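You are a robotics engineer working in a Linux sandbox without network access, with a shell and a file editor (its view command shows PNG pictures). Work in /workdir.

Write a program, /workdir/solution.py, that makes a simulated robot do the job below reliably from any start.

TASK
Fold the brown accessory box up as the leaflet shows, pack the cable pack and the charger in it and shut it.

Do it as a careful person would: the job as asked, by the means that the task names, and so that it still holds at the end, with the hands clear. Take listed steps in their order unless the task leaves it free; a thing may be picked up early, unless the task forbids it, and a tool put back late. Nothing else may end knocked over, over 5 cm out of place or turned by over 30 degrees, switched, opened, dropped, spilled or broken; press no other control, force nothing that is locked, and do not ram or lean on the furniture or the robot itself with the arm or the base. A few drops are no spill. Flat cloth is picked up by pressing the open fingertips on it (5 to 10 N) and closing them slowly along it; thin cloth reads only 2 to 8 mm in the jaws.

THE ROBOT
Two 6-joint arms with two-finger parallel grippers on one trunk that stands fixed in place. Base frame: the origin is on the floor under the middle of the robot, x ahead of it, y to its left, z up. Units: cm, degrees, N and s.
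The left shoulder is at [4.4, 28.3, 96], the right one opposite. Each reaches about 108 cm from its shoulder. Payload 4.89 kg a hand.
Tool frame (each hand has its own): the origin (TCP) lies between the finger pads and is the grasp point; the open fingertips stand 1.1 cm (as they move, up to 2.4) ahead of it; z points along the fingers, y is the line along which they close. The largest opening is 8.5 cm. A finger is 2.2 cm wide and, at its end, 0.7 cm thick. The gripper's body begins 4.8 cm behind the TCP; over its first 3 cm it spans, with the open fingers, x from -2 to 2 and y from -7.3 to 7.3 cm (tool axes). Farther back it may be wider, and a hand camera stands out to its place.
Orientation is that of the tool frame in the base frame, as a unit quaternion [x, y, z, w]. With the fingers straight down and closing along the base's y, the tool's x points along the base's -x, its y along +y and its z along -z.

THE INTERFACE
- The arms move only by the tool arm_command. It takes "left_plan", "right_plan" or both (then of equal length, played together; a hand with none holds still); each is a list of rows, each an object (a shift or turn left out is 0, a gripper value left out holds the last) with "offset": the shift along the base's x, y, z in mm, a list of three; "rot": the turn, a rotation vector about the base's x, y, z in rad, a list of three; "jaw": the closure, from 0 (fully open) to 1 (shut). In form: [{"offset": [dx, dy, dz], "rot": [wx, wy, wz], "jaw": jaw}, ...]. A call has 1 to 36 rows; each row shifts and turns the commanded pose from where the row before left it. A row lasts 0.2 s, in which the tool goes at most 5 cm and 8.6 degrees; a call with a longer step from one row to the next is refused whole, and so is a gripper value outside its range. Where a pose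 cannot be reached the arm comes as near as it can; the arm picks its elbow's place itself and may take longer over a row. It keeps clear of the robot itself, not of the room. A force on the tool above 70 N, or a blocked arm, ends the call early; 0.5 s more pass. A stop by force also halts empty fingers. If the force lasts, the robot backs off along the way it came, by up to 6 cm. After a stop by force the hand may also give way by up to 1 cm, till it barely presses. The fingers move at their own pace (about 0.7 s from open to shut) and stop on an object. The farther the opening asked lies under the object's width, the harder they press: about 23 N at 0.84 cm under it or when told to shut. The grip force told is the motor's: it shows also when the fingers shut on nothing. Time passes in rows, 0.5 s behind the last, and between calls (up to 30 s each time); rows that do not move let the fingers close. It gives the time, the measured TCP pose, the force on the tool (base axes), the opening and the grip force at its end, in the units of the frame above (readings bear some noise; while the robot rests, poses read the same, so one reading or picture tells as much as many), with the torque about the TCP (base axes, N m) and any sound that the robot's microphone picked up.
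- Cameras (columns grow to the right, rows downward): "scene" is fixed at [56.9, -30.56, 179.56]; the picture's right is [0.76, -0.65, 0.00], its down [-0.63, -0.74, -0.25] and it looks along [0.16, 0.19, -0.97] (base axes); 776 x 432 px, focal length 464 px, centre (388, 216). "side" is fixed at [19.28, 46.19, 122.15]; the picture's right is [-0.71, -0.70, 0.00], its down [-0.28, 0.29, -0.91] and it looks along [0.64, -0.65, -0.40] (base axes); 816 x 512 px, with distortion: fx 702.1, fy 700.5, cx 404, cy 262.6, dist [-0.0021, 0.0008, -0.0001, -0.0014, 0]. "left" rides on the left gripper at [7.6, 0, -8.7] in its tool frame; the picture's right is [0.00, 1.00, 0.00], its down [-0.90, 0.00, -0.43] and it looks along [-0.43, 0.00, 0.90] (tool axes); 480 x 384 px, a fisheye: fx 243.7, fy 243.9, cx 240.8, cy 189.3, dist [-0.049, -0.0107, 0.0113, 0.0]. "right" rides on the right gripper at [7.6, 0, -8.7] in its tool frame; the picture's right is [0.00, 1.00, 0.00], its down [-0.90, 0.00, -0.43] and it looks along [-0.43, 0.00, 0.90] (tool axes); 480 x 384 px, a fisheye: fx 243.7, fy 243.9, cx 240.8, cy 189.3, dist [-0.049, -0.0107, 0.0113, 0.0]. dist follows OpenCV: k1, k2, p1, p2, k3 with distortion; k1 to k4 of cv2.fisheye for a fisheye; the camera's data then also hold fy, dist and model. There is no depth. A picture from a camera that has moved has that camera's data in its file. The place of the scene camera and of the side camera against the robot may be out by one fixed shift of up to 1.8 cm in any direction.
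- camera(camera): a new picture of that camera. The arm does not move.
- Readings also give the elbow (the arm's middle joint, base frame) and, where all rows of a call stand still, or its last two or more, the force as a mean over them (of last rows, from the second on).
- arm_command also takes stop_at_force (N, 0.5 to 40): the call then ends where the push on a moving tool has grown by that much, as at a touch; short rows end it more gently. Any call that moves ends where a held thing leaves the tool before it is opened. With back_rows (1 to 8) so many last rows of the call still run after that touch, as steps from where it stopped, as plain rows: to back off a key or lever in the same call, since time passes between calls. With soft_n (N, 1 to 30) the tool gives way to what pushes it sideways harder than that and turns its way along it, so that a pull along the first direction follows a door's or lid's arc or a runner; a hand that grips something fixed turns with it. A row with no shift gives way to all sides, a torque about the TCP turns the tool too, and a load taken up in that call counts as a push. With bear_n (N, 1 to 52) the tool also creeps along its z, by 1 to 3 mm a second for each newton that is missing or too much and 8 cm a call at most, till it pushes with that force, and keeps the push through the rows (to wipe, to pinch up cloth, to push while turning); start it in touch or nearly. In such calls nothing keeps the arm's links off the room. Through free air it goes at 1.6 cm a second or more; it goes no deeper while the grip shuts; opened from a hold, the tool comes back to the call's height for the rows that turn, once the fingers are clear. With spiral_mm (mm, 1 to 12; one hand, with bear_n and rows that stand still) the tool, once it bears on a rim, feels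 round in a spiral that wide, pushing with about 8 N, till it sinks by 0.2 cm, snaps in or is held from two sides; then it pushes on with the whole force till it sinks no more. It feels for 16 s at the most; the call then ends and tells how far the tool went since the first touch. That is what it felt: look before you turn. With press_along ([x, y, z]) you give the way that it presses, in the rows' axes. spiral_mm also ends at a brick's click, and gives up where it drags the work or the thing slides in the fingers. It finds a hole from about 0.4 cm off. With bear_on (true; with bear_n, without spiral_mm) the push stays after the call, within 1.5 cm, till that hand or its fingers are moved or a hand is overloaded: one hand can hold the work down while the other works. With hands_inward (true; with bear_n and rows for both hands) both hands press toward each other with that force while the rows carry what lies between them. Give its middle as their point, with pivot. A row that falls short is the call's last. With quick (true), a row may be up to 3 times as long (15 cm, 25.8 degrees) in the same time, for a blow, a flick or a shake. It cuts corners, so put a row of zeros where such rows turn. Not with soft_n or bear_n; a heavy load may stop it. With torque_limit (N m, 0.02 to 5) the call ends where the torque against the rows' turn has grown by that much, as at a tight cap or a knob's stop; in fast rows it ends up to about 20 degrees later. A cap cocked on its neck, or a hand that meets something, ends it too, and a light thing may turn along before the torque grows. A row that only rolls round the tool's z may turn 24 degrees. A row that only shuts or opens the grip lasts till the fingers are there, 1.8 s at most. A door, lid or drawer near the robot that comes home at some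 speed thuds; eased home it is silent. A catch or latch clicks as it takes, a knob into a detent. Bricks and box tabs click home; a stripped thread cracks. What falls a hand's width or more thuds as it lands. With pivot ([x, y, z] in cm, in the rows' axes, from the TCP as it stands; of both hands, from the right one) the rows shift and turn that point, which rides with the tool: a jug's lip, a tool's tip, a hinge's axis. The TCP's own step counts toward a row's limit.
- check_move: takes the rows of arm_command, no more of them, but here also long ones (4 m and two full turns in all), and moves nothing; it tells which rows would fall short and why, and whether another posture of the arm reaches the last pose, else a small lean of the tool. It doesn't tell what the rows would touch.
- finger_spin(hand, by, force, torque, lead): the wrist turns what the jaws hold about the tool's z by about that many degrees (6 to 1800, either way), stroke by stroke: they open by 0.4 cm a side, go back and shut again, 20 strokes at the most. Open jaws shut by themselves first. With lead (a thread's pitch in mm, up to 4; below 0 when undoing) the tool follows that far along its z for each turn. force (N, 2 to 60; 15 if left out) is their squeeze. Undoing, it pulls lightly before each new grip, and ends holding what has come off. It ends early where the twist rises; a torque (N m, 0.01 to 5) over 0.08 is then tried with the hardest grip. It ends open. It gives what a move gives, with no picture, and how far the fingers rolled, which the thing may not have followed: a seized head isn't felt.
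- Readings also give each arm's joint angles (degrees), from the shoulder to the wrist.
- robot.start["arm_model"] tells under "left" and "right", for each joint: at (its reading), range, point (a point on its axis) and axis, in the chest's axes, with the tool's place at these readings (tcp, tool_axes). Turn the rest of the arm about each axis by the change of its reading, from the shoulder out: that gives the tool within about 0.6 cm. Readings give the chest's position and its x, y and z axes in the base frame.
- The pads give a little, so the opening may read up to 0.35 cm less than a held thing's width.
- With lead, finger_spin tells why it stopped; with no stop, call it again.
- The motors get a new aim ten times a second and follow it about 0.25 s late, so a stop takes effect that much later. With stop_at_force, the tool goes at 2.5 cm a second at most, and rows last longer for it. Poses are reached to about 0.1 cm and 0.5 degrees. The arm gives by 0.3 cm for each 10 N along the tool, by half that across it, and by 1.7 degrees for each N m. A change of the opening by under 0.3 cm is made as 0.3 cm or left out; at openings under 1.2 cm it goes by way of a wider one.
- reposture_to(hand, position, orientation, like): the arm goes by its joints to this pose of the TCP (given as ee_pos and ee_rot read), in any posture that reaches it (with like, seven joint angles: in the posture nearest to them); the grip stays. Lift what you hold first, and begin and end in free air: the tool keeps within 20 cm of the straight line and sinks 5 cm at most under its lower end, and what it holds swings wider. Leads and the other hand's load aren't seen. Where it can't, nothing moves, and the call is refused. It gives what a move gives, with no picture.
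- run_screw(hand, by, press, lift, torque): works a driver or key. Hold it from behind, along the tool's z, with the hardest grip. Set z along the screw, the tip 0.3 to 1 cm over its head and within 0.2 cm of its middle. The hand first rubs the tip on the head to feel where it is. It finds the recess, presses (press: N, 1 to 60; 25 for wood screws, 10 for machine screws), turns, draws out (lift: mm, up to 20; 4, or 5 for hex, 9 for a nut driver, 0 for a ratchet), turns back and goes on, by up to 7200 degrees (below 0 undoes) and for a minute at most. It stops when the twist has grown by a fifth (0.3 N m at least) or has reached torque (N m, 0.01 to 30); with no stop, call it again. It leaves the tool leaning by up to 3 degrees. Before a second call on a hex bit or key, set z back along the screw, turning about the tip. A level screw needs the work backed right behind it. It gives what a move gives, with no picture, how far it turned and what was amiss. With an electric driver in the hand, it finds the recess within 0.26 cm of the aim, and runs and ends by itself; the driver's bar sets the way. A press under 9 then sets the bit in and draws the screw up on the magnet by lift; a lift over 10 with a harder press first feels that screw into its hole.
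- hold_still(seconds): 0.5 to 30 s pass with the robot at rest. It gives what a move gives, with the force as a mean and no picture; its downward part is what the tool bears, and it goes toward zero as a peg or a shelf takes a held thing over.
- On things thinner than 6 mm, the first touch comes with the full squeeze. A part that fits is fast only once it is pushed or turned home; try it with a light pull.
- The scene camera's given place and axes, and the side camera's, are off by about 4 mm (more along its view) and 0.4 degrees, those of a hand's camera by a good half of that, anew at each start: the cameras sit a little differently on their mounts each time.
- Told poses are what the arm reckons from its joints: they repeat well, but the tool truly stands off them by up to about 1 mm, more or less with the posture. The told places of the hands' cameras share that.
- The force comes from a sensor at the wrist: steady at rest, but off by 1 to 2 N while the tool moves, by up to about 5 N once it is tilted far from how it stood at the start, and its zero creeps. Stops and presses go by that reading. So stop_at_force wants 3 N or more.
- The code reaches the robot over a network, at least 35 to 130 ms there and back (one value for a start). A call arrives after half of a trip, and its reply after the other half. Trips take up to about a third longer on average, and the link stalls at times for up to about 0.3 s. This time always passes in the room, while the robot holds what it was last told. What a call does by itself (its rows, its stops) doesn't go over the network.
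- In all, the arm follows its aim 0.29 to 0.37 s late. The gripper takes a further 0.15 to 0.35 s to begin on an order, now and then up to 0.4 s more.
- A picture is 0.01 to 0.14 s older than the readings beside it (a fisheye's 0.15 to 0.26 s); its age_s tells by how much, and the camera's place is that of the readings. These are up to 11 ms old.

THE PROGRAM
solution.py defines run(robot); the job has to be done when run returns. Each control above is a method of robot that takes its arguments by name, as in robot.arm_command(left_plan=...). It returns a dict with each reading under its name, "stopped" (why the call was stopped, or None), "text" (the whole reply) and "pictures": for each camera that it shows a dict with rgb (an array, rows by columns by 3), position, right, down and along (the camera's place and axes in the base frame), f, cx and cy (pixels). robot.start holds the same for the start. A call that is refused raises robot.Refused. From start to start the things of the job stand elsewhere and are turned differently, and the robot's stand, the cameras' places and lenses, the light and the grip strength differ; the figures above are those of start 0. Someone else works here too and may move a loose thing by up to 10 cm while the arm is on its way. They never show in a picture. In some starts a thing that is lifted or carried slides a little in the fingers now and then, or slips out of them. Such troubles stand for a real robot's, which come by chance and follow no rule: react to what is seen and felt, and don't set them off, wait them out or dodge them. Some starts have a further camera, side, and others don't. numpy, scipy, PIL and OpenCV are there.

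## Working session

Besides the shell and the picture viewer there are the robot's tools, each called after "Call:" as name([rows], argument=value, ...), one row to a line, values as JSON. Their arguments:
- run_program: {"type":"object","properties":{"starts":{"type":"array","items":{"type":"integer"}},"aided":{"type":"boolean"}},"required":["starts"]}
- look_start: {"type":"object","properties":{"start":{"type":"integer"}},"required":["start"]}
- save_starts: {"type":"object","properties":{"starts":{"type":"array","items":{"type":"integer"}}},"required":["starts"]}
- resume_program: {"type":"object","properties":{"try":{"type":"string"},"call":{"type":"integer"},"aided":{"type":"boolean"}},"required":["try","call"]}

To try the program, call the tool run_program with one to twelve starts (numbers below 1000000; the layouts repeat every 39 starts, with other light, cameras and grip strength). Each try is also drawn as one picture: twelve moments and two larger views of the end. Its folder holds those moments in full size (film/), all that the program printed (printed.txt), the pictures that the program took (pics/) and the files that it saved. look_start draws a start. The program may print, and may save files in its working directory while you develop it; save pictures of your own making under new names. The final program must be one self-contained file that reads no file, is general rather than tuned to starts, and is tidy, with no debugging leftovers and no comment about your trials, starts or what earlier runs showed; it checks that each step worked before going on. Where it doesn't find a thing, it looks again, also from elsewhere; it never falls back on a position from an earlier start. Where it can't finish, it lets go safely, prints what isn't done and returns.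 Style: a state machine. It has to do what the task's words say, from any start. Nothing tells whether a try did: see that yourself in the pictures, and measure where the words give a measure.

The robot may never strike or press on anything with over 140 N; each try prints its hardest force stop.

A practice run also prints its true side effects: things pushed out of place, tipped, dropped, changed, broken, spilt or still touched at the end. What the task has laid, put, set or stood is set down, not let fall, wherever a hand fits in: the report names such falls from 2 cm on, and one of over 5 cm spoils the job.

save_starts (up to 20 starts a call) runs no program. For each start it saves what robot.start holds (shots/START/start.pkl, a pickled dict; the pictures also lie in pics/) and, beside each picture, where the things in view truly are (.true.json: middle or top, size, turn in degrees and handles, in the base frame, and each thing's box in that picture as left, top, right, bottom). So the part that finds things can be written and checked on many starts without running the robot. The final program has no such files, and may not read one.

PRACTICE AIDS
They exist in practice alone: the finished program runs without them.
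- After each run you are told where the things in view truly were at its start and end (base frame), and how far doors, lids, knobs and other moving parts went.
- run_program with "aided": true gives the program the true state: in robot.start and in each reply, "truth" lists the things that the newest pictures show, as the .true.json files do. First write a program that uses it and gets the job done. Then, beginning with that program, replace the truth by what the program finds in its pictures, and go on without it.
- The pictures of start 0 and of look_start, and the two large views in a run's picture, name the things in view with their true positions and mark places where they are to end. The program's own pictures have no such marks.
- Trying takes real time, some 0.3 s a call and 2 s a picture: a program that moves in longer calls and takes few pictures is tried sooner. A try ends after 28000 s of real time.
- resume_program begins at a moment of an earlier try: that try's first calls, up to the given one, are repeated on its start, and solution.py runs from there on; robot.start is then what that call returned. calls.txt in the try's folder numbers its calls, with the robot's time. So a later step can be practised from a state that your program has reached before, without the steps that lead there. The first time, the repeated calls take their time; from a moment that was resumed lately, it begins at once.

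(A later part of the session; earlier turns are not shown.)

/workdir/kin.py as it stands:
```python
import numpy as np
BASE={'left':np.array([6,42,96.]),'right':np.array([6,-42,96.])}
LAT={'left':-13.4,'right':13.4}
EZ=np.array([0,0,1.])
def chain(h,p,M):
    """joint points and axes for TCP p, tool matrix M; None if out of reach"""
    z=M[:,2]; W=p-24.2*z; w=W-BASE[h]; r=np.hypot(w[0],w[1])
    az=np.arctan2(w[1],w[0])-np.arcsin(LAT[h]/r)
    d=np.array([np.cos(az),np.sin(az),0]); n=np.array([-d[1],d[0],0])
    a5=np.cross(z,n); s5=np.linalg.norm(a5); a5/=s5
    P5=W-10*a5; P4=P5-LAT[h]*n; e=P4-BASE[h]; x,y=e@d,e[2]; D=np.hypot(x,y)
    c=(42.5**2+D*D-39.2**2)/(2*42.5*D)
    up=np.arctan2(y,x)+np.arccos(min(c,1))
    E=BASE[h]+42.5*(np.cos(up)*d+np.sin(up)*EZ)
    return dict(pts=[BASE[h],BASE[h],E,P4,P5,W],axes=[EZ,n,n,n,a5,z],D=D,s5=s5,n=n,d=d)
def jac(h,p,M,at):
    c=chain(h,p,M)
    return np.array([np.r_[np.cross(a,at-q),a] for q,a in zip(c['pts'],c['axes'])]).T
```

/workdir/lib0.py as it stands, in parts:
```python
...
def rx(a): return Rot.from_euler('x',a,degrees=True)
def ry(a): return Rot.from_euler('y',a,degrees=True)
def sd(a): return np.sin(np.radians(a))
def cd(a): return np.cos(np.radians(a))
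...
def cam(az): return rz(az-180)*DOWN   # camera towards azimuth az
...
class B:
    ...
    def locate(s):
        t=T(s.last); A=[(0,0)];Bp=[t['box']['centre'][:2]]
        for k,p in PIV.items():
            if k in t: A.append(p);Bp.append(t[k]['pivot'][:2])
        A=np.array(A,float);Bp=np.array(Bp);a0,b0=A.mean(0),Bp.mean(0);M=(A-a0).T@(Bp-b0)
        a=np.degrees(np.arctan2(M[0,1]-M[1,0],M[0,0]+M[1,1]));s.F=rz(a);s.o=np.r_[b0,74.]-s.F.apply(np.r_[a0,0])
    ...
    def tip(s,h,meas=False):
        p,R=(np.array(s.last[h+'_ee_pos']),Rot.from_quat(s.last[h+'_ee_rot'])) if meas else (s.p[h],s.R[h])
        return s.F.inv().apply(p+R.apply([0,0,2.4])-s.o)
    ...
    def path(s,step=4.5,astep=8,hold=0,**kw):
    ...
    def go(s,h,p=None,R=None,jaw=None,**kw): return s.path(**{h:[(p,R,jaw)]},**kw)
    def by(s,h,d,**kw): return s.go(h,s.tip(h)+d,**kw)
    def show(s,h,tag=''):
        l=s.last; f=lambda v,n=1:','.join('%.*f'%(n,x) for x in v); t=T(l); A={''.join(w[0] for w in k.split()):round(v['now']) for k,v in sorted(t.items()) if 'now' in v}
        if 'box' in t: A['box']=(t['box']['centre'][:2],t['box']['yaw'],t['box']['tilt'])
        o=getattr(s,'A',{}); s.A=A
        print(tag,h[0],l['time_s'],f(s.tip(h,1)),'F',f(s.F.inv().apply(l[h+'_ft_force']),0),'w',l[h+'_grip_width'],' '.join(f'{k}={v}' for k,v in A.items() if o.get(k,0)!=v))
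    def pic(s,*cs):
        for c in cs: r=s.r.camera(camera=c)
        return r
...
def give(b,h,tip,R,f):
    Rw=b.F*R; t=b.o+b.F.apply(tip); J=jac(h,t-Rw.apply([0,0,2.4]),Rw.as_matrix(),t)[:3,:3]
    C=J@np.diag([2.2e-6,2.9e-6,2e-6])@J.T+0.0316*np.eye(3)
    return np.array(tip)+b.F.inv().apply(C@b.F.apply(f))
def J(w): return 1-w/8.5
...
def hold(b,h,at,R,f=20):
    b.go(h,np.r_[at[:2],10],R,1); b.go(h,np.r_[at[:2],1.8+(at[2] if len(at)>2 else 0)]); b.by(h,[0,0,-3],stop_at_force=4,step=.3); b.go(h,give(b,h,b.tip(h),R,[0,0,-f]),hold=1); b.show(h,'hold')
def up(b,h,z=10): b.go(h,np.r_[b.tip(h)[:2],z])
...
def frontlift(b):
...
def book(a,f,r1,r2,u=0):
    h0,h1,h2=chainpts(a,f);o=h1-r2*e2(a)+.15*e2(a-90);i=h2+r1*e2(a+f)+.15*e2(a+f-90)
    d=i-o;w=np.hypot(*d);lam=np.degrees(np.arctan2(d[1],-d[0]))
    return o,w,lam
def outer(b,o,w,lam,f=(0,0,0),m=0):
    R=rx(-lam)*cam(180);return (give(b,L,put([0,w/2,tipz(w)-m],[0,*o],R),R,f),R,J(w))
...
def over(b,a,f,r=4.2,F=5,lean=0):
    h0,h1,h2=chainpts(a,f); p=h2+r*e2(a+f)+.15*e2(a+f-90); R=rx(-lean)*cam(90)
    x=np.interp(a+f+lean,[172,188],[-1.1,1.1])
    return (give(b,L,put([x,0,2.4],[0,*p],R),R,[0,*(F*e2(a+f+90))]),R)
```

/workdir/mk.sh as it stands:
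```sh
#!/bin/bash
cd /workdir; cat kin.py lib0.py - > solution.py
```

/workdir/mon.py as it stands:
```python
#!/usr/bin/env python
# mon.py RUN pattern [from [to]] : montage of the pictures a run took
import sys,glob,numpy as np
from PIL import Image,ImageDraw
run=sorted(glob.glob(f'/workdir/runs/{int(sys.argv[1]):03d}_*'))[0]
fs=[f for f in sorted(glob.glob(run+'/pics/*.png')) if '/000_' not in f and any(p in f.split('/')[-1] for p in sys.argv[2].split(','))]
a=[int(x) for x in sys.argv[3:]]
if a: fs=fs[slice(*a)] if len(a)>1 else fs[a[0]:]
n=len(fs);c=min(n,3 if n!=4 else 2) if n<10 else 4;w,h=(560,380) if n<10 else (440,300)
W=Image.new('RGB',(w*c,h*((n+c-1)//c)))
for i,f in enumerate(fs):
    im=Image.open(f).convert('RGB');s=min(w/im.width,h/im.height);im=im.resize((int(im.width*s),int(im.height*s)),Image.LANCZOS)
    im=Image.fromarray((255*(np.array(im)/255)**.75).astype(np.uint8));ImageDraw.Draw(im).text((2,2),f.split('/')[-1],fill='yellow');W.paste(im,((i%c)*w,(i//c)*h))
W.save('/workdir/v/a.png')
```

Call:
resume_program(try="runs/018_start19", call=68, aided=true)

```text
start 19: the program ran to its end; ended at 206 s after 28 calls; force stops 0; side effects: ab box is still touched; ab box inner is still touched; picture: runs/019_start19/film.png
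truly, at the start (base frame, cm): brown accessory box middle [67.8, -17.6, 74.1], turned -178.0 degrees; cable pack middle [75.3, 26.3, 75.0], turned 67.0 degrees; brown accessory box inside top [67.8, -17.7, 74.3], turned -178.0 degrees; charger middle [62.7, 13.4, 75.1], turned 91.0 degrees; brown accessory box lid middle [68.5, -38.7, 74.1], turned to 0.0 degrees (shut 90.0, open 0.0); brown accessory box back wall middle [68.2, -28.4, 74.1], turned to -0.0 degrees (shut 90.0, open 0.0); brown accessory box lid flap middle [68.9, -48.5, 74.1], turned to 0.0 degrees (shut 90.0, open 0.0); brown accessory box right lid wing middle [56.8, -39.4, 74.1], turned to 0.0 degrees (shut 90.0, open 0.0); brown accessory box left lid wing middle [80.3, -38.6, 74.1], turned to 0.0 degrees (shut 90.0, open 0.0); brown accessory box right back ear middle [55.4, -28.8, 74.1], turned to 0.0 degrees (shut 90.0, open 0.0); brown accessory box left back ear middle [80.9, -27.8, 74.1], turned to 0.0 degrees (shut 90.0, open 0.0); brown accessory box right side middle [54.9, -18.0, 74.1], turned to 0.0 degrees (shut 90.0, open 0.0); brown accessory box left side middle [80.6, -17.1, 74.1], turned to 0.0 degrees (shut 90.0, open 0.0); brown accessory box inner wall middle [67.1, -0.8, 74.1], turned to -0.0 degrees (shut 90.0, open 0.0); brown accessory box wall top middle [67.2, -3.8, 74.1], turned to -0.0 degrees (shut 90.0, open 0.0); brown accessory box front wall middle [67.3, -6.7, 74.1], turned to -0.0 degrees (shut 90.0, open 0.0)
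truly, at the end (base frame, cm): brown accessory box middle [68.7, -17.4, 74.1], turned -175.0 degrees; cable pack middle [75.3, 26.3, 75.0], turned 67.0 degrees; brown accessory box inside top [68.7, -17.6, 74.3], turned -175.0 degrees; charger middle [62.7, 13.4, 75.1], turned 91.0 degrees; brown accessory box wall top middle [68.0, -9.3, 79.7], turned to 54.2 degrees (shut 90.0, open 0.0); brown accessory box inner wall middle [68.1, -11.0, 77.7], turned to 95.4 degrees (shut 90.0, open 0.0); brown accessory box front wall middle [67.9, -9.1, 76.8], turned to 87.2 degrees (shut 90.0, open 0.0); brown accessory box back wall middle [69.6, -28.2, 74.2], turned to 0.0 degrees (shut 90.0, open 0.0); brown accessory box right back ear middle [62.1, -25.9, 76.9], turned to 87.9 degrees (shut 90.0, open 0.0); brown accessory box left back ear middle [76.6, -24.8, 76.9], turned to 84.7 degrees (shut 90.0, open 0.0); brown accessory box right side middle [58.5, -18.3, 76.8], turned to 88.9 degrees (shut 90.0, open 0.0); brown accessory box left side middle [78.8, -16.5, 76.8], turned to 88.9 degrees (shut 90.0, open 0.0); brown accessory box lid middle [70.5, -38.5, 74.2], turned to -0.0 degrees (shut 90.0, open 0.0); brown accessory box right lid wing middle [58.9, -39.8, 74.2], turned to 0.1 degrees (shut 90.0, open 0.0); brown accessory box left lid wing middle [82.3, -37.7, 74.2], turned to 0.1 degrees (shut 90.0, open 0.0); brown accessory box lid flap middle [71.4, -48.3, 74.2], turned to 0.0 degrees (shut 90.0, open 0.0)
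truly, parts that move: brown accessory box lid turns from 90 (shut) to 0 (open) degrees: 0 at the start, 0 to 0 on the way, -0 at the end; brown accessory box back wall turns from 90 (shut) to 0 (open) degrees: -0 at the start, -0 to -0 on the way, 0 at the end; brown accessory box lid flap turns from 90 (shut) to 0 (open) degrees: 0 at the start, 0 to 0 on the way, 0 at the end; brown accessory box right lid wing turns from 90 (shut) to 0 (open) degrees: 0 at the start, 0 to 0.1 on the way, 0.1 at the end; brown accessory box left lid wing turns from 90 (shut) to 0 (open) degrees: 0 at the start, 0 to 0.1 on the way, 0.1 at the end; brown accessory box right back ear turns from 90 (shut) to 0 (open) degrees: 0 at the start, -66.8 to 150.5 on the way, 87.9 at the end; brown accessory box left back ear turns from 90 (shut) to 0 (open) degrees: 0 at the start, -63.2 to 144.9 on the way, 84.7 at the end; brown accessory box right side turns from 90 (shut) to 0 (open) degrees: 0 at the start, 0 to 157.3 on the way, 88.9 at the end
130 l 168.1 -0.2,3.3,3.0 F -1,-4,3 w 1.99 fw=87 iw=66 lbe=85 lfe=89 ls=87 rbe=88 rfe=89 rs=87 wt=67 box=([68.5, -17.1], -175.0, 0)
140 l 169.1 -0.1,3.8,2.5 F -2,-4,2 w 1.99 fw=88 iw=75
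rel l 178.7 -0.0,5.1,11.0 F 0,0,0 w 1.99 fw=52 iw=43 lfe=87 rfe=88 wt=38 box=([68.6, -17.1], -175.0, 0)
 l 183.7 0.0,9.3,4.5 F 1,0,1 w 8.51 
60 l 186.0 0.0,5.7,4.5 F 1,2,1 w 8.51 fw=63
75 l 187.0 -0.1,4.7,4.8 F -0,3,1 w 8.51 fw=78 lfe=88
90 l 188.0 -0.0,4.0,5.4 F -2,5,-0 w 8.51 fw=90 lfe=90 rfe=90
over l 190.5 -0.0,5.9,5.2 F 1,1,2 w 4.77 fw=84 iw=44 lfe=89 rfe=89 wt=40 box=([68.7, -17.7], -175.0, 0)
(95, 4.6, 21) l 192.4 -0.1,6.0,4.4 F 2,1,2 w 4.48 fw=82 iw=55 wt=51
(110, 4.3, 16) l 194.1 -0.0,6.1,3.9 F 1,1,3 w 4.48 fw=83 iw=60 wt=56
(125, 3.8, 14) l 195.5 -0.0,6.2,3.3 F 1,-3,5 w 3.84 fw=84 iw=74 ls=88 rs=88 wt=54
(140, 3.1, 15) l 197.2 -0.1,6.5,2.8 F 1,-6,2 w 3.25 fw=86 iw=89 wt=52
(155, 2.3, 13) l 198.6 -0.1,6.9,2.5 F 1,-5,1 w 2.39 fw=88 iw=102 lfe=90 ls=89 rfe=90 rs=89 wt=55
(168, 1.6, 7) l 200.1 -0.1,7.3,2.4 F 1,-5,-2 w 1.67 fw=90 iw=112 wt=60 box=([68.7, -17.6], -175.0, 0)
(180, 1.0, 3) l 201.6 -0.1,7.4,2.4 F 1,-10,-0 w 1.08 iw=116 wt=61 box=([68.7, -17.5], -175.0, 0)
sq l 203.5 -0.1,7.5,2.4 F 1,-10,0 w 1.04 iw=117 wt=62 box=([68.7, -17.4], -175.0, 0)
open l 206.3 -0.2,7.4,2.4 F -1,-1,2 w 4.08 fw=87 iw=95 lfe=89 rfe=89 wt=54
```

```bash
cd /workdir && python mon.py 19 side,left; tail -8 runs/019_start19/calls.txt; sed -n 30,36p runs/018_start19/calls.txt
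```

```text
89 198.7 s camera
90 200.1 s arm_command
91 201.6 s arm_command
92 201.6 s camera
93 203.5 s arm_command
94 206.3 s arm_command
95 206.4 s camera
96 206.5 s camera
30 76.5 s hold_still
31 79.1 s arm_command
32 80.9 s arm_command
33 83.9 s arm_command
34 88.6 s arm_command
35 95.1 s hold_still
36 97.8 s arm_command
```

View /workdir/v/a.png

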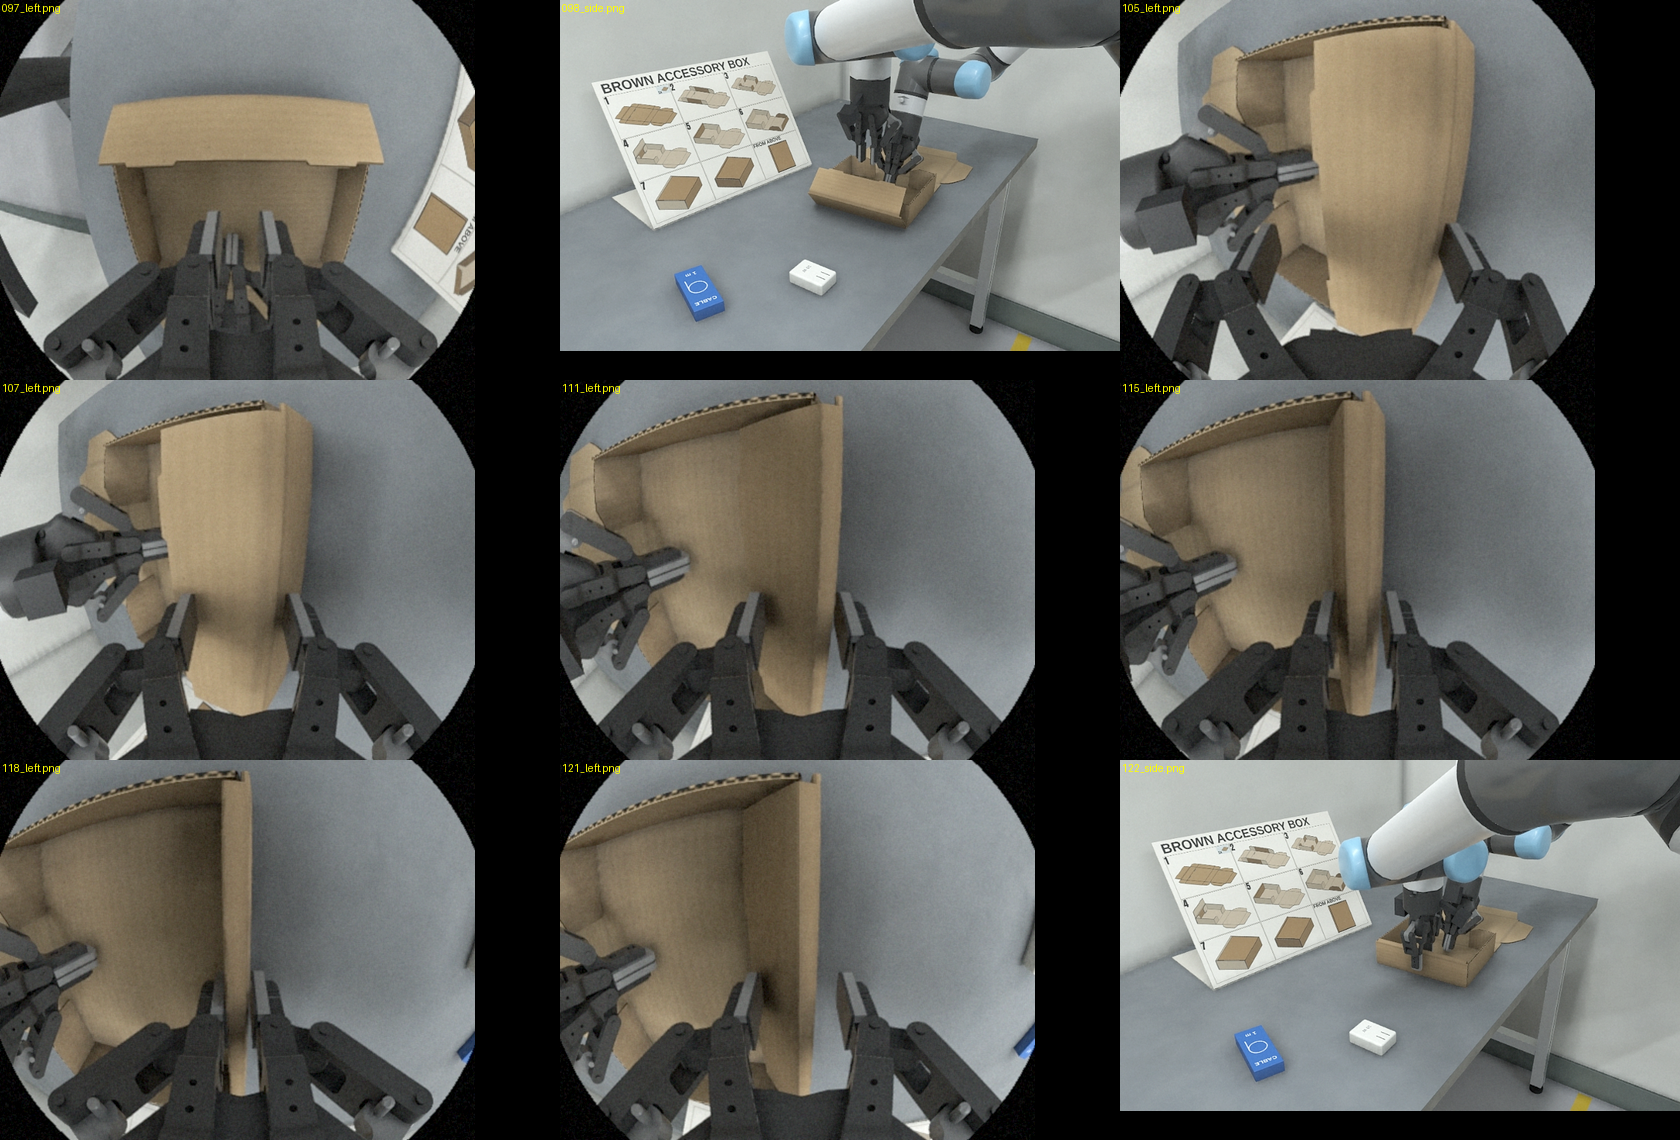

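```bash
cd /workdir && ./mk.sh <<'E'
def run(robot):
    b=B(robot); b.locate()
    b.go(L,[0,7.8,2.4],cam(180),1,hold=3); b.show(L,'sq'); print(b.last['left_finger_force'])
    for i in range(5):
        b.by(L,[0,0,-.4],step=.2); b.show(L,i)
    b.pic('left','right')
    b.go(L,b.tip(L,1),hold=2); b.go(L,jaw=J(2),hold=3); b.show(L,'open'); b.go(L,jaw=J(4),hold=3); b.show(L,'open'); b.pic('left','side')
E
```

```text
(no output)
```

Call:
resume_program(try="runs/019_start19", call=93, aided=true)

```text
start 19: the program ran to its end; ended at 216 s after 13 calls; force stops 0; side effects: ab box is still touched; ab box inner is still touched; picture: runs/020_start19/film.png
truly, at the start (base frame, cm): brown accessory box middle [67.8, -17.6, 74.1], turned -178.0 degrees; cable pack middle [75.3, 26.3, 75.0], turned 67.0 degrees; brown accessory box inside top [67.8, -17.7, 74.3], turned -178.0 degrees; charger middle [62.7, 13.4, 75.1], turned 91.0 degrees; brown accessory box lid middle [68.5, -38.7, 74.1], turned to 0.0 degrees (shut 90.0, open 0.0); brown accessory box back wall middle [68.2, -28.4, 74.1], turned to -0.0 degrees (shut 90.0, open 0.0); brown accessory box lid flap middle [68.9, -48.5, 74.1], turned to 0.0 degrees (shut 90.0, open 0.0); brown accessory box right lid wing middle [56.8, -39.4, 74.1], turned to 0.0 degrees (shut 90.0, open 0.0); brown accessory box left lid wing middle [80.3, -38.6, 74.1], turned to 0.0 degrees (shut 90.0, open 0.0); brown accessory box right back ear middle [55.4, -28.8, 74.1], turned to 0.0 degrees (shut 90.0, open 0.0); brown accessory box left back ear middle [80.9, -27.8, 74.1], turned to 0.0 degrees (shut 90.0, open 0.0); brown accessory box right side middle [54.9, -18.0, 74.1], turned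 to 0.0 degrees (shut 90.0, open 0.0); brown accessory box left side middle [80.6, -17.1, 74.1], turned to 0.0 degrees (shut 90.0, open 0.0); brown accessory box inner wall middle [67.1, -0.8, 74.1], turned to -0.0 degrees (shut 90.0, open 0.0); brown accessory box wall top middle [67.2, -3.8, 74.1], turned to -0.0 degrees (shut 90.0, open 0.0); brown accessory box front wall middle [67.3, -6.7, 74.1], turned to -0.0 degrees (shut 90.0, open 0.0)
truly, at the end (base frame, cm): brown accessory box middle [68.7, -17.4, 74.1], turned -175.0 degrees; cable pack middle [75.3, 26.3, 75.0], turned 67.0 degrees; brown accessory box inside top [68.7, -17.6, 74.3], turned -175.0 degrees; charger middle [62.7, 13.4, 75.1], turned 91.0 degrees; brown accessory box wall top middle [68.0, -9.3, 79.7], turned to 52.8 degrees (shut 90.0, open 0.0); brown accessory box inner wall middle [68.1, -11.0, 77.7], turned to 95.6 degrees (shut 90.0, open 0.0); brown accessory box front wall middle [68.0, -9.1, 76.8], turned to 87.0 degrees (shut 90.0, open 0.0); brown accessory box back wall middle [69.6, -28.2, 74.2], turned to 0.0 degrees (shut 90.0, open 0.0); brown accessory box right back ear middle [62.1, -25.9, 76.9], turned to 87.9 degrees (shut 90.0, open 0.0); brown accessory box right front ear middle [60.8, -10.2, 76.9], turned to 89.4 degrees (shut 90.0, open 0.0); brown accessory box left back ear middle [76.7, -24.8, 76.9], turned to 84.7 degrees (shut 90.0, open 0.0); brown accessory box right side middle [58.5, -18.3, 76.8], turned to 88.9 degrees (shut 90.0, open 0.0); brown accessory box left side middle [78.9, -16.5, 76.8], turned to 88.9 degrees (shut 90.0, open 0.0); brown accessory box lid middle [70.5, -38.5, 74.2], turned to -0.0 degrees (shut 90.0, open 0.0); brown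 accessory box right lid wing middle [58.9, -39.8, 74.2], turned to 0.1 degrees (shut 90.0, open 0.0); brown accessory box left lid wing middle [82.3, -37.8, 74.2], turned to 0.1 degrees (shut 90.0, open 0.0)
truly, parts that move: brown accessory box lid turns from 90 (shut) to 0 (open) degrees: 0 at the start, 0 to 0 on the way, -0 at the end; brown accessory box back wall turns from 90 (shut) to 0 (open) degrees: -0 at the start, -0 to -0 on the way, 0 at the end; brown accessory box lid flap turns from 90 (shut) to 0 (open) degrees: 0 at the start, 0 to 0 on the way, 0 at the end; brown accessory box right lid wing turns from 90 (shut) to 0 (open) degrees: 0 at the start, 0 to 0.1 on the way, 0.1 at the end; brown accessory box left lid wing turns from 90 (shut) to 0 (open) degrees: 0 at the start, 0 to 0.1 on the way, 0.1 at the end; brown accessory box right back ear turns from 90 (shut) to 0 (open) degrees: 0 at the start, 0 to 88.1 on the way, 87.9 at the end; brown accessory box left back ear turns from 90 (shut) to 0 (open) degrees: 0 at the start, 0 to 84.8 on the way, 84.7 at the end; brown accessory box right side turns from 90 (shut) to 0 (open) degrees: 0 at the start, 0 to 88.9 on the way, 88.9 at the end
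sq l 204.9 -0.3,7.8,2.4 F -8,5,3 w 0.91 fw=90 iw=117 lbe=85 ls=89 rbe=88 rfe=90 rs=89 wt=63 box=([68.7, -17.4], -175.0, 0)
34.9
0 l 206.1 -0.3,7.8,2.4 F -11,7,11 w 0.91 
1 l 207.4 -0.3,7.8,2.4 F -12,8,17 w 0.91 
2 l 208.6 -0.3,7.8,2.4 F -14,10,25 w 0.91 
3 l 209.8 -0.3,7.8,2.4 F -16,12,32 w 0.91 
4 l 211.1 -0.3,7.8,2.4 F -18,13,40 w 0.91 
open l 214.3 -0.2,7.6,2.5 F -1,-2,2 w 2.03 fw=89 iw=106 wt=59
open l 216.3 -0.1,7.6,2.5 F 1,-1,2 w 4.05 fw=87 iw=96 rfe=89 wt=53
```

```bash
cd /workdir && ./mk.sh <<'E'
def run(robot):
    b=B(robot); b.locate()
    b.go(L,b.tip(L,1)+[0,.1,0],hold=1); b.show(L)
    R=ry(10)*rx(33)*cam(270)
    up(b,R_,8); b.go(R_,[8.3,0,8.5],R); b.go(R_,[8.3,7.4,8],R); b.show(R_)
    b.by(R_,[0,0,-3],stop_at_force=4,step=.3); b.show(R_); t=b.tip(R_)
    for f in(8,16,24,32,40):
        b.go(R_,give(b,R_,t,R,[0,0,-f]),hold=1); b.show(R_,f)
    b.pic('left','side')
    up(b,R_,9); b.show(R_,'off')
    b.go(L,jaw=J(2),hold=3); b.show(L,'open'); b.go(L,jaw=J(4),hold=3); b.show(L,'open'); up(b,L,10); b.show(L); b.pic('left','right')
E
```

```text
(no output)
```

Call:
resume_program(try="runs/019_start19", call=91, aided=true)

```text
start 19: the program ran to its end; ended at 222 s after 18 calls; force stops 0; side effects: none; picture: runs/021_start19/film.png
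truly, at the start (base frame, cm): brown accessory box middle [67.8, -17.6, 74.1], turned -178.0 degrees; cable pack middle [75.3, 26.3, 75.0], turned 67.0 degrees; brown accessory box inside top [67.8, -17.7, 74.3], turned -178.0 degrees; charger middle [62.7, 13.4, 75.1], turned 91.0 degrees; brown accessory box lid middle [68.5, -38.7, 74.1], turned to 0.0 degrees (shut 90.0, open 0.0); brown accessory box back wall middle [68.2, -28.4, 74.1], turned to -0.0 degrees (shut 90.0, open 0.0); brown accessory box lid flap middle [68.9, -48.5, 74.1], turned to 0.0 degrees (shut 90.0, open 0.0); brown accessory box right lid wing middle [56.8, -39.4, 74.1], turned to 0.0 degrees (shut 90.0, open 0.0); brown accessory box left lid wing middle [80.3, -38.6, 74.1], turned to 0.0 degrees (shut 90.0, open 0.0); brown accessory box right back ear middle [55.4, -28.8, 74.1], turned to 0.0 degrees (shut 90.0, open 0.0); brown accessory box left back ear middle [80.9, -27.8, 74.1], turned to 0.0 degrees (shut 90.0, open 0.0); brown accessory box right side middle [54.9, -18.0, 74.1], turned to 0.0 degrees (shut 90.0, open 0.0); brown accessory box left side middle [80.6, -17.1, 74.1], turned to 0.0 degrees (shut 90.0, open 0.0); brown accessory box inner wall middle [67.1, -0.8, 74.1], turned to -0.0 degrees (shut 90.0, open 0.0); brown accessory box wall top middle [67.2, -3.8, 74.1], turned to -0.0 degrees (shut 90.0, open 0.0); brown accessory box front wall middle [67.3, -6.7, 74.1], turned to -0.0 degrees (shut 90.0, open 0.0)
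truly, at the end (base frame, cm): brown accessory box middle [68.2, -17.7, 74.2], turned -173.0 degrees; cable pack middle [75.3, 26.3, 75.0], turned 67.0 degrees; brown accessory box inside top [68.3, -17.9, 74.3], turned -173.0 degrees; charger middle [62.7, 13.4, 75.1], turned 91.0 degrees; brown accessory box inner wall middle [67.1, -8.8, 79.9], turned to 68.8 degrees (shut 90.0, open 0.0); brown accessory box wall top middle [66.8, -6.4, 78.7], turned to 39.5 degrees (shut 90.0, open 0.0); brown accessory box left front ear middle [74.4, -8.8, 76.9], turned to 86.7 degrees (shut 90.0, open 0.0); brown accessory box left side middle [78.3, -16.4, 76.8], turned to 88.9 degrees (shut 90.0, open 0.0); brown accessory box front wall middle [67.0, -8.0, 76.3], turned to 52.1 degrees (shut 90.0, open 0.0); brown accessory box right front ear middle [60.0, -10.7, 76.9], turned to 87.9 degrees (shut 90.0, open 0.0); brown accessory box left back ear middle [76.5, -24.8, 76.9], turned to 84.6 degrees (shut 90.0, open 0.0); brown accessory box right side middle [58.1, -19.0, 76.8], turned to 88.9 degrees (shut 90.0, open 0.0); brown accessory box right back ear middle [62.0, -26.5, 76.9], turned to 87.7 degrees (shut 90.0, open 0.0); brown accessory box back wall middle [69.6, -28.4, 74.2], turned to 0.4 degrees (shut 90.0, open 0.0); leaflet middle [103.6, -3.6, 87.3], turned -99.0 degrees; brown accessory box left lid wing middle [82.6, -37.5, 74.2], turned to 0.2 degrees (shut 90.0, open 0.0)
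truly, parts that move: brown accessory box lid turns from 90 (shut) to 0 (open) degrees: 0 at the start, -0.5 to 0.1 on the way, -0.5 at the end; brown accessory box back wall turns from 90 (shut) to 0 (open) degrees: -0 at the start, -0.2 to 0.4 on the way, 0.4 at the end; brown accessory box lid flap turns from 90 (shut) to 0 (open) degrees: 0 at the start, 0 to 0 on the way, 0 at the end; brown accessory box right lid wing turns from 90 (shut) to 0 (open) degrees: 0 at the start, 0 to 0.1 on the way, 0.1 at the end; brown accessory box left lid wing turns from 90 (shut) to 0 (open) degrees: 0 at the start, 0 to 0.2 on the way, 0.2 at the end; brown accessory box right back ear turns from 90 (shut) to 0 (open) degrees: 0 at the start, 0 to 88.1 on the way, 87.7 at the end; brown accessory box left back ear turns from 90 (shut) to 0 (open) degrees: 0 at the start, 0 to 84.8 on the way, 84.6 at the end; brown accessory box right side turns from 90 (shut) to 0 (open) degrees: 0 at the start, 0 to 88.9 on the way, 88.9 at the end
 l 202.6 -0.3,7.8,2.4 F -0,-2,1 w 1.08 fw=90 iw=116 lbe=85 ls=89 rbe=88 rfe=90 rs=89 wt=61 box=([68.7, -17.5], -175.0, 0)
 r 206.7 8.3,7.3,8.0 F 2,-0,-1 w 0.0 box=([68.8, -17.3], -175.0, 0)
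 r 209.4 8.3,7.3,5.6 F 2,-1,-0 w 0.0 
8 r 210.4 8.3,7.3,5.6 F 3,-1,6 w 0.0 
16 r 211.5 8.3,7.2,5.5 F 1,-1,13 w 0.0 iw=112 wt=65
24 r 212.5 8.3,7.2,5.4 F 1,-1,19 w 0.0 iw=108 wt=70
32 r 213.5 8.3,7.2,5.3 F -2,-2,27 w 0.0 
40 r 214.6 8.3,7.1,5.3 F -1,-2,33 w 0.0 
off r 216.6 8.0,7.4,9.0 F 2,-0,-2 w 0.0 wt=69
open l 218.4 -0.2,7.8,2.5 F 1,-1,3 w 1.99 fw=89 iw=102 wt=60 box=([68.8, -17.1], -175.0, 0)
open l 221.1 -0.2,7.9,2.4 F 1,-1,2 w 4.05 fw=87 iw=93 rfe=89 wt=54 box=([68.7, -17.0], -175.0, 0)
 l 222.1 -0.2,8.0,10.0 F 1,-0,1 w 4.01 fw=52 iw=69 rfe=88 wt=40 box=([68.2, -17.7], -173.0, 0)
```

```bash
cd /workdir && ./mk.sh <<'E'
def run(robot):
    b=B(robot); b.locate(); su=sv=-1; h=R_
    def P(e):
        r=4.2;o=.15+1.1*abs(sd(e))+1.3*abs(cd(e))
        return np.array([su*(10.15-r*sd(e)+o*cd(e)),sv*(7.81+r*cd(e)+o*sd(e)),2.2])
    b.show(h)
    for e in(-45,-30,-15,-5,5,15,30,50,70,90,110,130,149):
        b.go(h,P(e),step=.5); b.show(h,e)
        if e in(-15,5,30): b.pic('right')
E
```

```text
(no output)
```

Call:
resume_program(try="runs/018_start19", call=33, aided=true)

```text
start 19: the program ran to its end; ended at 101 s after 16 calls; force stops 0; side effects: ab box is still touched; ab box right back ear is still touched; picture: runs/022_start19/film.png
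truly, at the start (base frame, cm): brown accessory box middle [67.8, -17.6, 74.1], turned -178.0 degrees; cable pack middle [75.3, 26.3, 75.0], turned 67.0 degrees; brown accessory box inside top [67.8, -17.7, 74.3], turned -178.0 degrees; charger middle [62.7, 13.4, 75.1], turned 91.0 degrees; brown accessory box lid middle [68.5, -38.7, 74.1], turned to 0.0 degrees (shut 90.0, open 0.0); brown accessory box back wall middle [68.2, -28.4, 74.1], turned to -0.0 degrees (shut 90.0, open 0.0); brown accessory box lid flap middle [68.9, -48.5, 74.1], turned to 0.0 degrees (shut 90.0, open 0.0); brown accessory box right lid wing middle [56.8, -39.4, 74.1], turned to 0.0 degrees (shut 90.0, open 0.0); brown accessory box left lid wing middle [80.3, -38.6, 74.1], turned to 0.0 degrees (shut 90.0, open 0.0); brown accessory box right back ear middle [55.4, -28.8, 74.1], turned to 0.0 degrees (shut 90.0, open 0.0); brown accessory box left back ear middle [80.9, -27.8, 74.1], turned to 0.0 degrees (shut 90.0, open 0.0); brown accessory box right side middle [54.9, -18.0, 74.1], turned to 0.0 degrees (shut 90.0, open 0.0); brown accessory box left side middle [80.6, -17.1, 74.1], turned to 0.0 degrees (shut 90.0, open 0.0); brown accessory box inner wall middle [67.1, -0.8, 74.1], turned to -0.0 degrees (shut 90.0, open 0.0); brown accessory box wall top middle [67.2, -3.8, 74.1], turned to -0.0 degrees (shut 90.0, open 0.0); brown accessory box front wall middle [67.3, -6.7, 74.1], turned to -0.0 degrees (shut 90.0, open 0.0)
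truly, at the end (base frame, cm): brown accessory box middle [67.7, -17.6, 74.1], turned -178.0 degrees; cable pack middle [75.3, 26.3, 75.0], turned 67.0 degrees; brown accessory box inside top [67.7, -17.7, 74.3], turned -178.0 degrees; charger middle [62.7, 13.4, 75.1], turned 91.0 degrees; brown accessory box right back ear middle [59.4, -23.3, 76.9], turned to 143.6 degrees (shut 90.0, open 0.0); brown accessory box right side middle [57.4, -17.9, 76.8], turned to 86.8 degrees (shut 90.0, open 0.0); brown accessory box front wall middle [67.3, -6.7, 74.2], turned to 0.0 degrees (shut 90.0, open 0.0); brown accessory box back wall middle [68.1, -28.4, 74.1], turned to 0.0 degrees (shut 90.0, open 0.0); brown accessory box wall top middle [67.2, -3.8, 74.2], turned to -0.0 degrees (shut 90.0, open 0.0); brown accessory box left side middle [78.1, -17.2, 76.8], turned to 85.0 degrees (shut 90.0, open 0.0); brown accessory box inner wall middle [67.1, -0.8, 74.2], turned to -0.0 degrees (shut 90.0, open 0.0); brown accessory box right front ear middle [55.3, -7.8, 76.7], turned to -36.2 degrees (shut 90.0, open 0.0); brown accessory box left front ear middle [79.3, -6.8, 76.7], turned to -33.0 degrees (shut 90.0, open 0.0); brown accessory box left back ear middle [75.5, -25.4, 77.0], turned to 85.1 degrees (shut 90.0, open 0.0); brown accessory box right lid wing middle [56.8, -39.4, 74.2], turned to 0.0 degrees (shut 90.0, open 0.0); brown accessory box lid middle [68.5, -38.7, 74.1], turned to -0.0 degrees (shut 90.0, open 0.0)
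truly, parts that move: brown accessory box lid turns from 90 (shut) to 0 (open) degrees: 0 at the start, 0 to 0 on the way, -0 at the end; brown accessory box back wall turns from 90 (shut) to 0 (open) degrees: -0 at the start, -0 to -0 on the way, 0 at the end; brown accessory box lid flap turns from 90 (shut) to 0 (open) degrees: 0 at the start, 0 to 0 on the way, 0 at the end; brown accessory box right lid wing turns from 90 (shut) to 0 (open) degrees: 0 at the start, 0 to 0 on the way, 0 at the end; brown accessory box left lid wing turns from 90 (shut) to 0 (open) degrees: 0 at the start, 0 to 0 on the way, 0 at the end; brown accessory box right back ear turns from 90 (shut) to 0 (open) degrees: 0 at the start, -66.8 to 143.7 on the way, 143.6 at the end; brown accessory box left back ear turns from 90 (shut) to 0 (open) degrees: 0 at the start, -63.2 to 144.9 on the way, 85.1 at the end; brown accessory box right side turns from 90 (shut) to 0 (open) degrees: 0 at the start, 0 to 157.3 on the way, 86.8 at the end
 r 83.9 -14.6,-8.1,2.2 F 0,-1,1 w 0.0 lbe=85 lfe=-33 ls=85 rbe=-36 rfe=-36 rs=92 box=([67.7, -17.6], -178.0, 0)
-45 r 85.2 -14.4,-9.4,2.2 F -0,0,1 w 0.0 
-30 r 86.4 -13.8,-10.5,2.2 F -0,0,0 w 0.0 
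-15 r 87.6 -12.9,-11.4,2.1 F 0,0,0 w 0.0 rbe=-19
-5 r 88.8 -12.1,-11.8,2.2 F -0,1,0 w 0.0 rbe=-8
5 r 89.8 -11.3,-12.1,2.2 F -0,0,0 w 0.0 rbe=1
15 r 90.9 -10.7,-12.3,2.2 F -0,0,0 w 0.0 rbe=11
30 r 92.1 -9.6,-12.4,2.2 F -0,-0,0 w 0.0 rbe=25
50 r 93.6 -8.1,-11.9,2.2 F -1,-1,1 w 0.0 rbe=44 rs=93
70 r 95.0 -6.7,-10.8,2.2 F -1,-2,1 w 0.0 rbe=66 rs=92
90 r 96.5 -5.9,-9.0,2.2 F -0,-1,0 w 0.0 rbe=90
110 r 98.5 -5.6,-7.9,2.2 F 0,-1,0 w 0.0 rbe=108 rs=91
130 r 99.8 -5.8,-6.5,2.2 F 0,-2,1 w 0.0 rbe=126
149 r 101.2 -6.4,-5.1,2.3 F 0,-0,0 w 0.0 rbe=144 rs=87
```

```bash
cd /workdir && grep -n "143.6" runs/018_start19/calls.txt; ./mk.sh <<'E'
def run(robot):
    b=B(robot); b.locate()
    for su in(-1,1):
        b.go(L,[su*13.5,4,9],(rx(-12)*ry(-5) if su>0 else rx(0))*cam(90)); b.go(L,[su*13.5,4,4],stop_at_force=5,step=.5); b.go(L,[su*10,4,4],step=.2,stop_at_force=8); b.show(L); b.go(L,[su*13,4,4],step=1); up(b,L); b.show(L)
    b.go(L,[0,10,12],cam(90))
    s=frontlift(b)
    b.path(left=[over(b,a,8,3.8,2,15) for a in(75,83,90)],step=.6); b.show(L)
    for f in(40,70,90,100,120,140):
        b.path(left=[over(b,91,g,3.8,6,np.interp(g,[20,70],[15,0])) for g in(f-10,f)],step=.4); b.show(L,f)
    robot.hold_still(seconds=6)
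    b.path(left=[([0,3,7],),([0,5,11],)],step=.8); b.show(L,'rel')
    w=8.4
    b.go(L,[0,10,14],cam(180),0)
    b.path(left=[outer(b,(15,9),w,30),outer(b,(13.5,3.5),w,30)])
    for a,r,lam in((60,1.5,30),(75,1.5,30),(90,1.5,35)):
        o,_,_=book(a,80,4,r); b.path(left=[outer(b,o,w,lam,[0,-5,0])],step=.5)
    o,w,lam=book(90,90,3.6,1.5)
    for w in(7.4,6.4,5.5,w): b.path(left=[outer(b,o,w,35,[0,-5,0])],step=.1,hold=1)
    b.show(L,'over')
    for a,f,r1,r2 in((90,95,3.6,1.5),(90,110,3.6,2),(90,125,3.5,2.5),(90,140,3.3,3),(90,155,3.2,3.2),(90,168,3.2,3.2),(90,180,3.2,3.2)):
        o,w,lam=book(a,f,r1,r2); b.path(left=[outer(b,o,w,lam,[0,0,-4*sd(f)])],step=.3,astep=4,hold=2); b.show(L,(f,round(float(w),1),round(lam)))
    b.go(L,jaw=1,hold=5); b.show(L,'sq'); b.go(L,jaw=J(3),hold=3); b.show(L,'open'); b.pic('left','side')
E
```

```text
52:52 143.6 s arm_command
```

Call:
resume_program(try="runs/018_start19", call=52, aided=true)

```text
start 19: the program ran to its end; ended at 233 s after 44 calls; force stops 0; side effects: ab box is still touched; picture: runs/023_start19/film.png
truly, at the start (base frame, cm): brown accessory box middle [67.8, -17.6, 74.1], turned -178.0 degrees; cable pack middle [75.3, 26.3, 75.0], turned 67.0 degrees; brown accessory box inside top [67.8, -17.7, 74.3], turned -178.0 degrees; charger middle [62.7, 13.4, 75.1], turned 91.0 degrees; brown accessory box lid middle [68.5, -38.7, 74.1], turned to 0.0 degrees (shut 90.0, open 0.0); brown accessory box back wall middle [68.2, -28.4, 74.1], turned to -0.0 degrees (shut 90.0, open 0.0); brown accessory box lid flap middle [68.9, -48.5, 74.1], turned to 0.0 degrees (shut 90.0, open 0.0); brown accessory box right lid wing middle [56.8, -39.4, 74.1], turned to 0.0 degrees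 (shut 90.0, open 0.0); brown accessory box left lid wing middle [80.3, -38.6, 74.1], turned to 0.0 degrees (shut 90.0, open 0.0); brown accessory box right back ear middle [55.4, -28.8, 74.1], turned to 0.0 degrees (shut 90.0, open 0.0); brown accessory box left back ear middle [80.9, -27.8, 74.1], turned to 0.0 degrees (shut 90.0, open 0.0); brown accessory box right side middle [54.9, -18.0, 74.1], turned to 0.0 degrees (shut 90.0, open 0.0); brown accessory box left side middle [80.6, -17.1, 74.1], turned to 0.0 degrees (shut 90.0, open 0.0); brown accessory box inner wall middle [67.1, -0.8, 74.1], turned to -0.0 degrees (shut 90.0, open 0.0); brown accessory box wall top middle [67.2, -3.8, 74.1], turned to -0.0 degrees (shut 90.0, open 0.0); brown accessory box front wall middle [67.3, -6.7, 74.1], turned to -0.0 degrees (shut 90.0, open 0.0)
truly, at the end (base frame, cm): brown accessory box middle [67.4, -17.4, 74.2], turned -172.0 degrees; cable pack middle [75.3, 26.3, 75.0], turned 67.0 degrees; brown accessory box inside top [67.5, -17.5, 74.3], turned -172.0 degrees; charger middle [62.7, 13.4, 75.1], turned 91.0 degrees; brown accessory box front wall middle [65.9, -6.6, 74.2], turned to 0.1 degrees (shut 90.0, open 0.0); brown accessory box left front ear middle [73.3, -8.4, 76.7], turned to 86.5 degrees (shut 90.0, open 0.0); brown accessory box back wall middle [69.0, -28.1, 74.1], turned to -0.0 degrees (shut 90.0, open 0.0); brown accessory box wall top middle [65.4, -3.7, 74.2], turned to -0.0 degrees (shut 90.0, open 0.0); brown accessory box right back ear middle [61.5, -26.2, 76.7], turned to 88.0 degrees (shut 90.0, open 0.0); brown accessory box left back ear middle [75.7, -24.3, 76.7], turned to 84.8 degrees (shut 90.0, open 0.0); brown accessory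 box right front ear middle [59.2, -10.5, 76.7], turned to 87.8 degrees (shut 90.0, open 0.0); brown accessory box inner wall middle [65.0, -0.8, 74.2], turned to -0.0 degrees (shut 90.0, open 0.0); brown accessory box right side middle [57.5, -18.8, 76.8], turned to 91.9 degrees (shut 90.0, open 0.0); brown accessory box left side middle [77.4, -15.9, 76.8], turned to 91.9 degrees (shut 90.0, open 0.0); brown accessory box lid middle [70.5, -38.3, 74.1], turned to 0.0 degrees (shut 90.0, open 0.0); brown accessory box right lid wing middle [58.9, -40.3, 74.2], turned to 0.1 degrees (shut 90.0, open 0.0)
truly, parts that move: brown accessory box lid turns from 90 (shut) to 0 (open) degrees: 0 at the start, 0 to 0 on the way, 0 at the end; brown accessory box back wall turns from 90 (shut) to 0 (open) degrees: -0 at the start, -0 to -0 on the way, -0 at the end; brown accessory box lid flap turns from 90 (shut) to 0 (open) degrees: 0 at the start, 0 to 0 on the way, 0 at the end; brown accessory box right lid wing turns from 90 (shut) to 0 (open) degrees: 0 at the start, 0 to 0.1 on the way, 0.1 at the end; brown accessory box left lid wing turns from 90 (shut) to 0 (open) degrees: 0 at the start, 0 to 0.1 on the way, 0.1 at the end; brown accessory box right back ear turns from 90 (shut) to 0 (open) degrees: 0 at the start, -36.1 to 150.5 on the way, 88 at the end; brown accessory box left back ear turns from 90 (shut) to 0 (open) degrees: 0 at the start, 0 to 85.1 on the way, 84.8 at the end; brown accessory box right side turns from 90 (shut) to 0 (open) degrees: 0 at the start, 0 to 92.4 on the way, 91.9 at the end
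 l 150.9 -11.4,4.1,3.9 F 0,0,1 w 0.0 lbe=85 lfe=87 ls=85 rbe=88 rfe=88 rs=92 box=([68.5, -16.7], -175.0, 0)
 l 153.1 -13.0,4.0,10.0 F 0,0,0 w 0.0 
 l 163.5 10.5,4.0,4.1 F 0,0,0 w 0.0 ls=92 box=([67.4, -17.0], -172.0, 0)
 l 165.8 13.0,4.0,9.8 F 0,-0,-0 w 0.0 
 l 177.8 -0.0,12.2,8.6 F 1,1,1 w 1.99 box=([67.4, -17.4], -172.0, 0)
 l 180.1 -0.0,8.6,9.5 F 1,1,1 w 1.99 
40 l 182.5 -0.1,6.2,8.5 F 1,1,0 w 1.99 
70 l 184.4 -0.1,5.0,6.8 F 0,0,0 w 1.99 
90 l 186.2 -0.1,3.6,5.4 F 0,0,1 w 1.99 
100 l 187.6 -0.1,2.6,4.7 F 0,1,0 w 1.99 
120 l 189.1 -0.1,3.2,3.5 F 0,-0,0 w 1.99 
140 l 190.5 0.0,4.0,2.5 F 0,-0,1 w 1.99 
rel l 200.1 -0.0,4.9,10.9 F 0,0,1 w 1.99 
over l 217.4 -0.0,5.9,5.0 F 1,1,1 w 4.81 
(95, 4.6, 21) l 219.2 -0.1,6.0,4.2 F 1,0,1 w 4.81 
(110, 4.3, 16) l 220.9 -0.1,6.1,3.5 F 1,1,1 w 4.31 
(125, 3.8, 14) l 222.3 -0.1,6.4,3.0 F 0,0,1 w 3.8 
(140, 3.1, 15) l 223.9 -0.1,6.8,2.5 F 0,0,1 w 3.12 lfe=86
(155, 2.3, 13) l 225.4 -0.0,7.1,2.3 F 1,0,1 w 2.32 
(168, 1.6, 7) l 226.8 -0.1,7.5,2.2 F 0,-0,1 w 1.6 
(180, 1.0, 3) l 228.3 0.0,7.8,2.2 F 0,0,1 w 1.01 
sq l 230.5 0.0,7.8,2.2 F 0,0,1 w 0.0 
open l 232.5 0.0,7.8,2.2 F 0,1,1 w 3.0
```

```bash
cd /workdir && ./mk.sh <<'E'
def run(robot):
    b=B(robot); b.locate(); b.show(R_,'resumed')
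    up(b,R_,3); hold(b,R_,[0,-3],rx(25)*cam(270),22)
    b.by(L,[0,0,1]); b.show(R_,'after left move')
    b.by(L,[0,0,1],stop_at_force=5); b.show(R_,'after left guarded')
    b.go(L,hold=30); b.show(R_,'after left still rows')
    time.sleep(6); b.go(L); b.show(R_,'after sleep')
    b.pic('left'); b.go(L); b.show(R_,'after camera')
    b.last=robot.hold_still(seconds=6); b.show(R_,'after hold_still'); b.go(L); b.show(R_,'next')
    b.last=robot.hold_still(seconds=6); b.show(R_,'after hold_still'); b.go(L); b.show(R_,'next')
    b.go(L,[0,16,3]); b.go(L,[0,16,-1],stop_at_force=4,step=.3); b.show(R_,'after left touch'); up(b,L); b.show(R_,'next')
E
```

```text
(no output)
```

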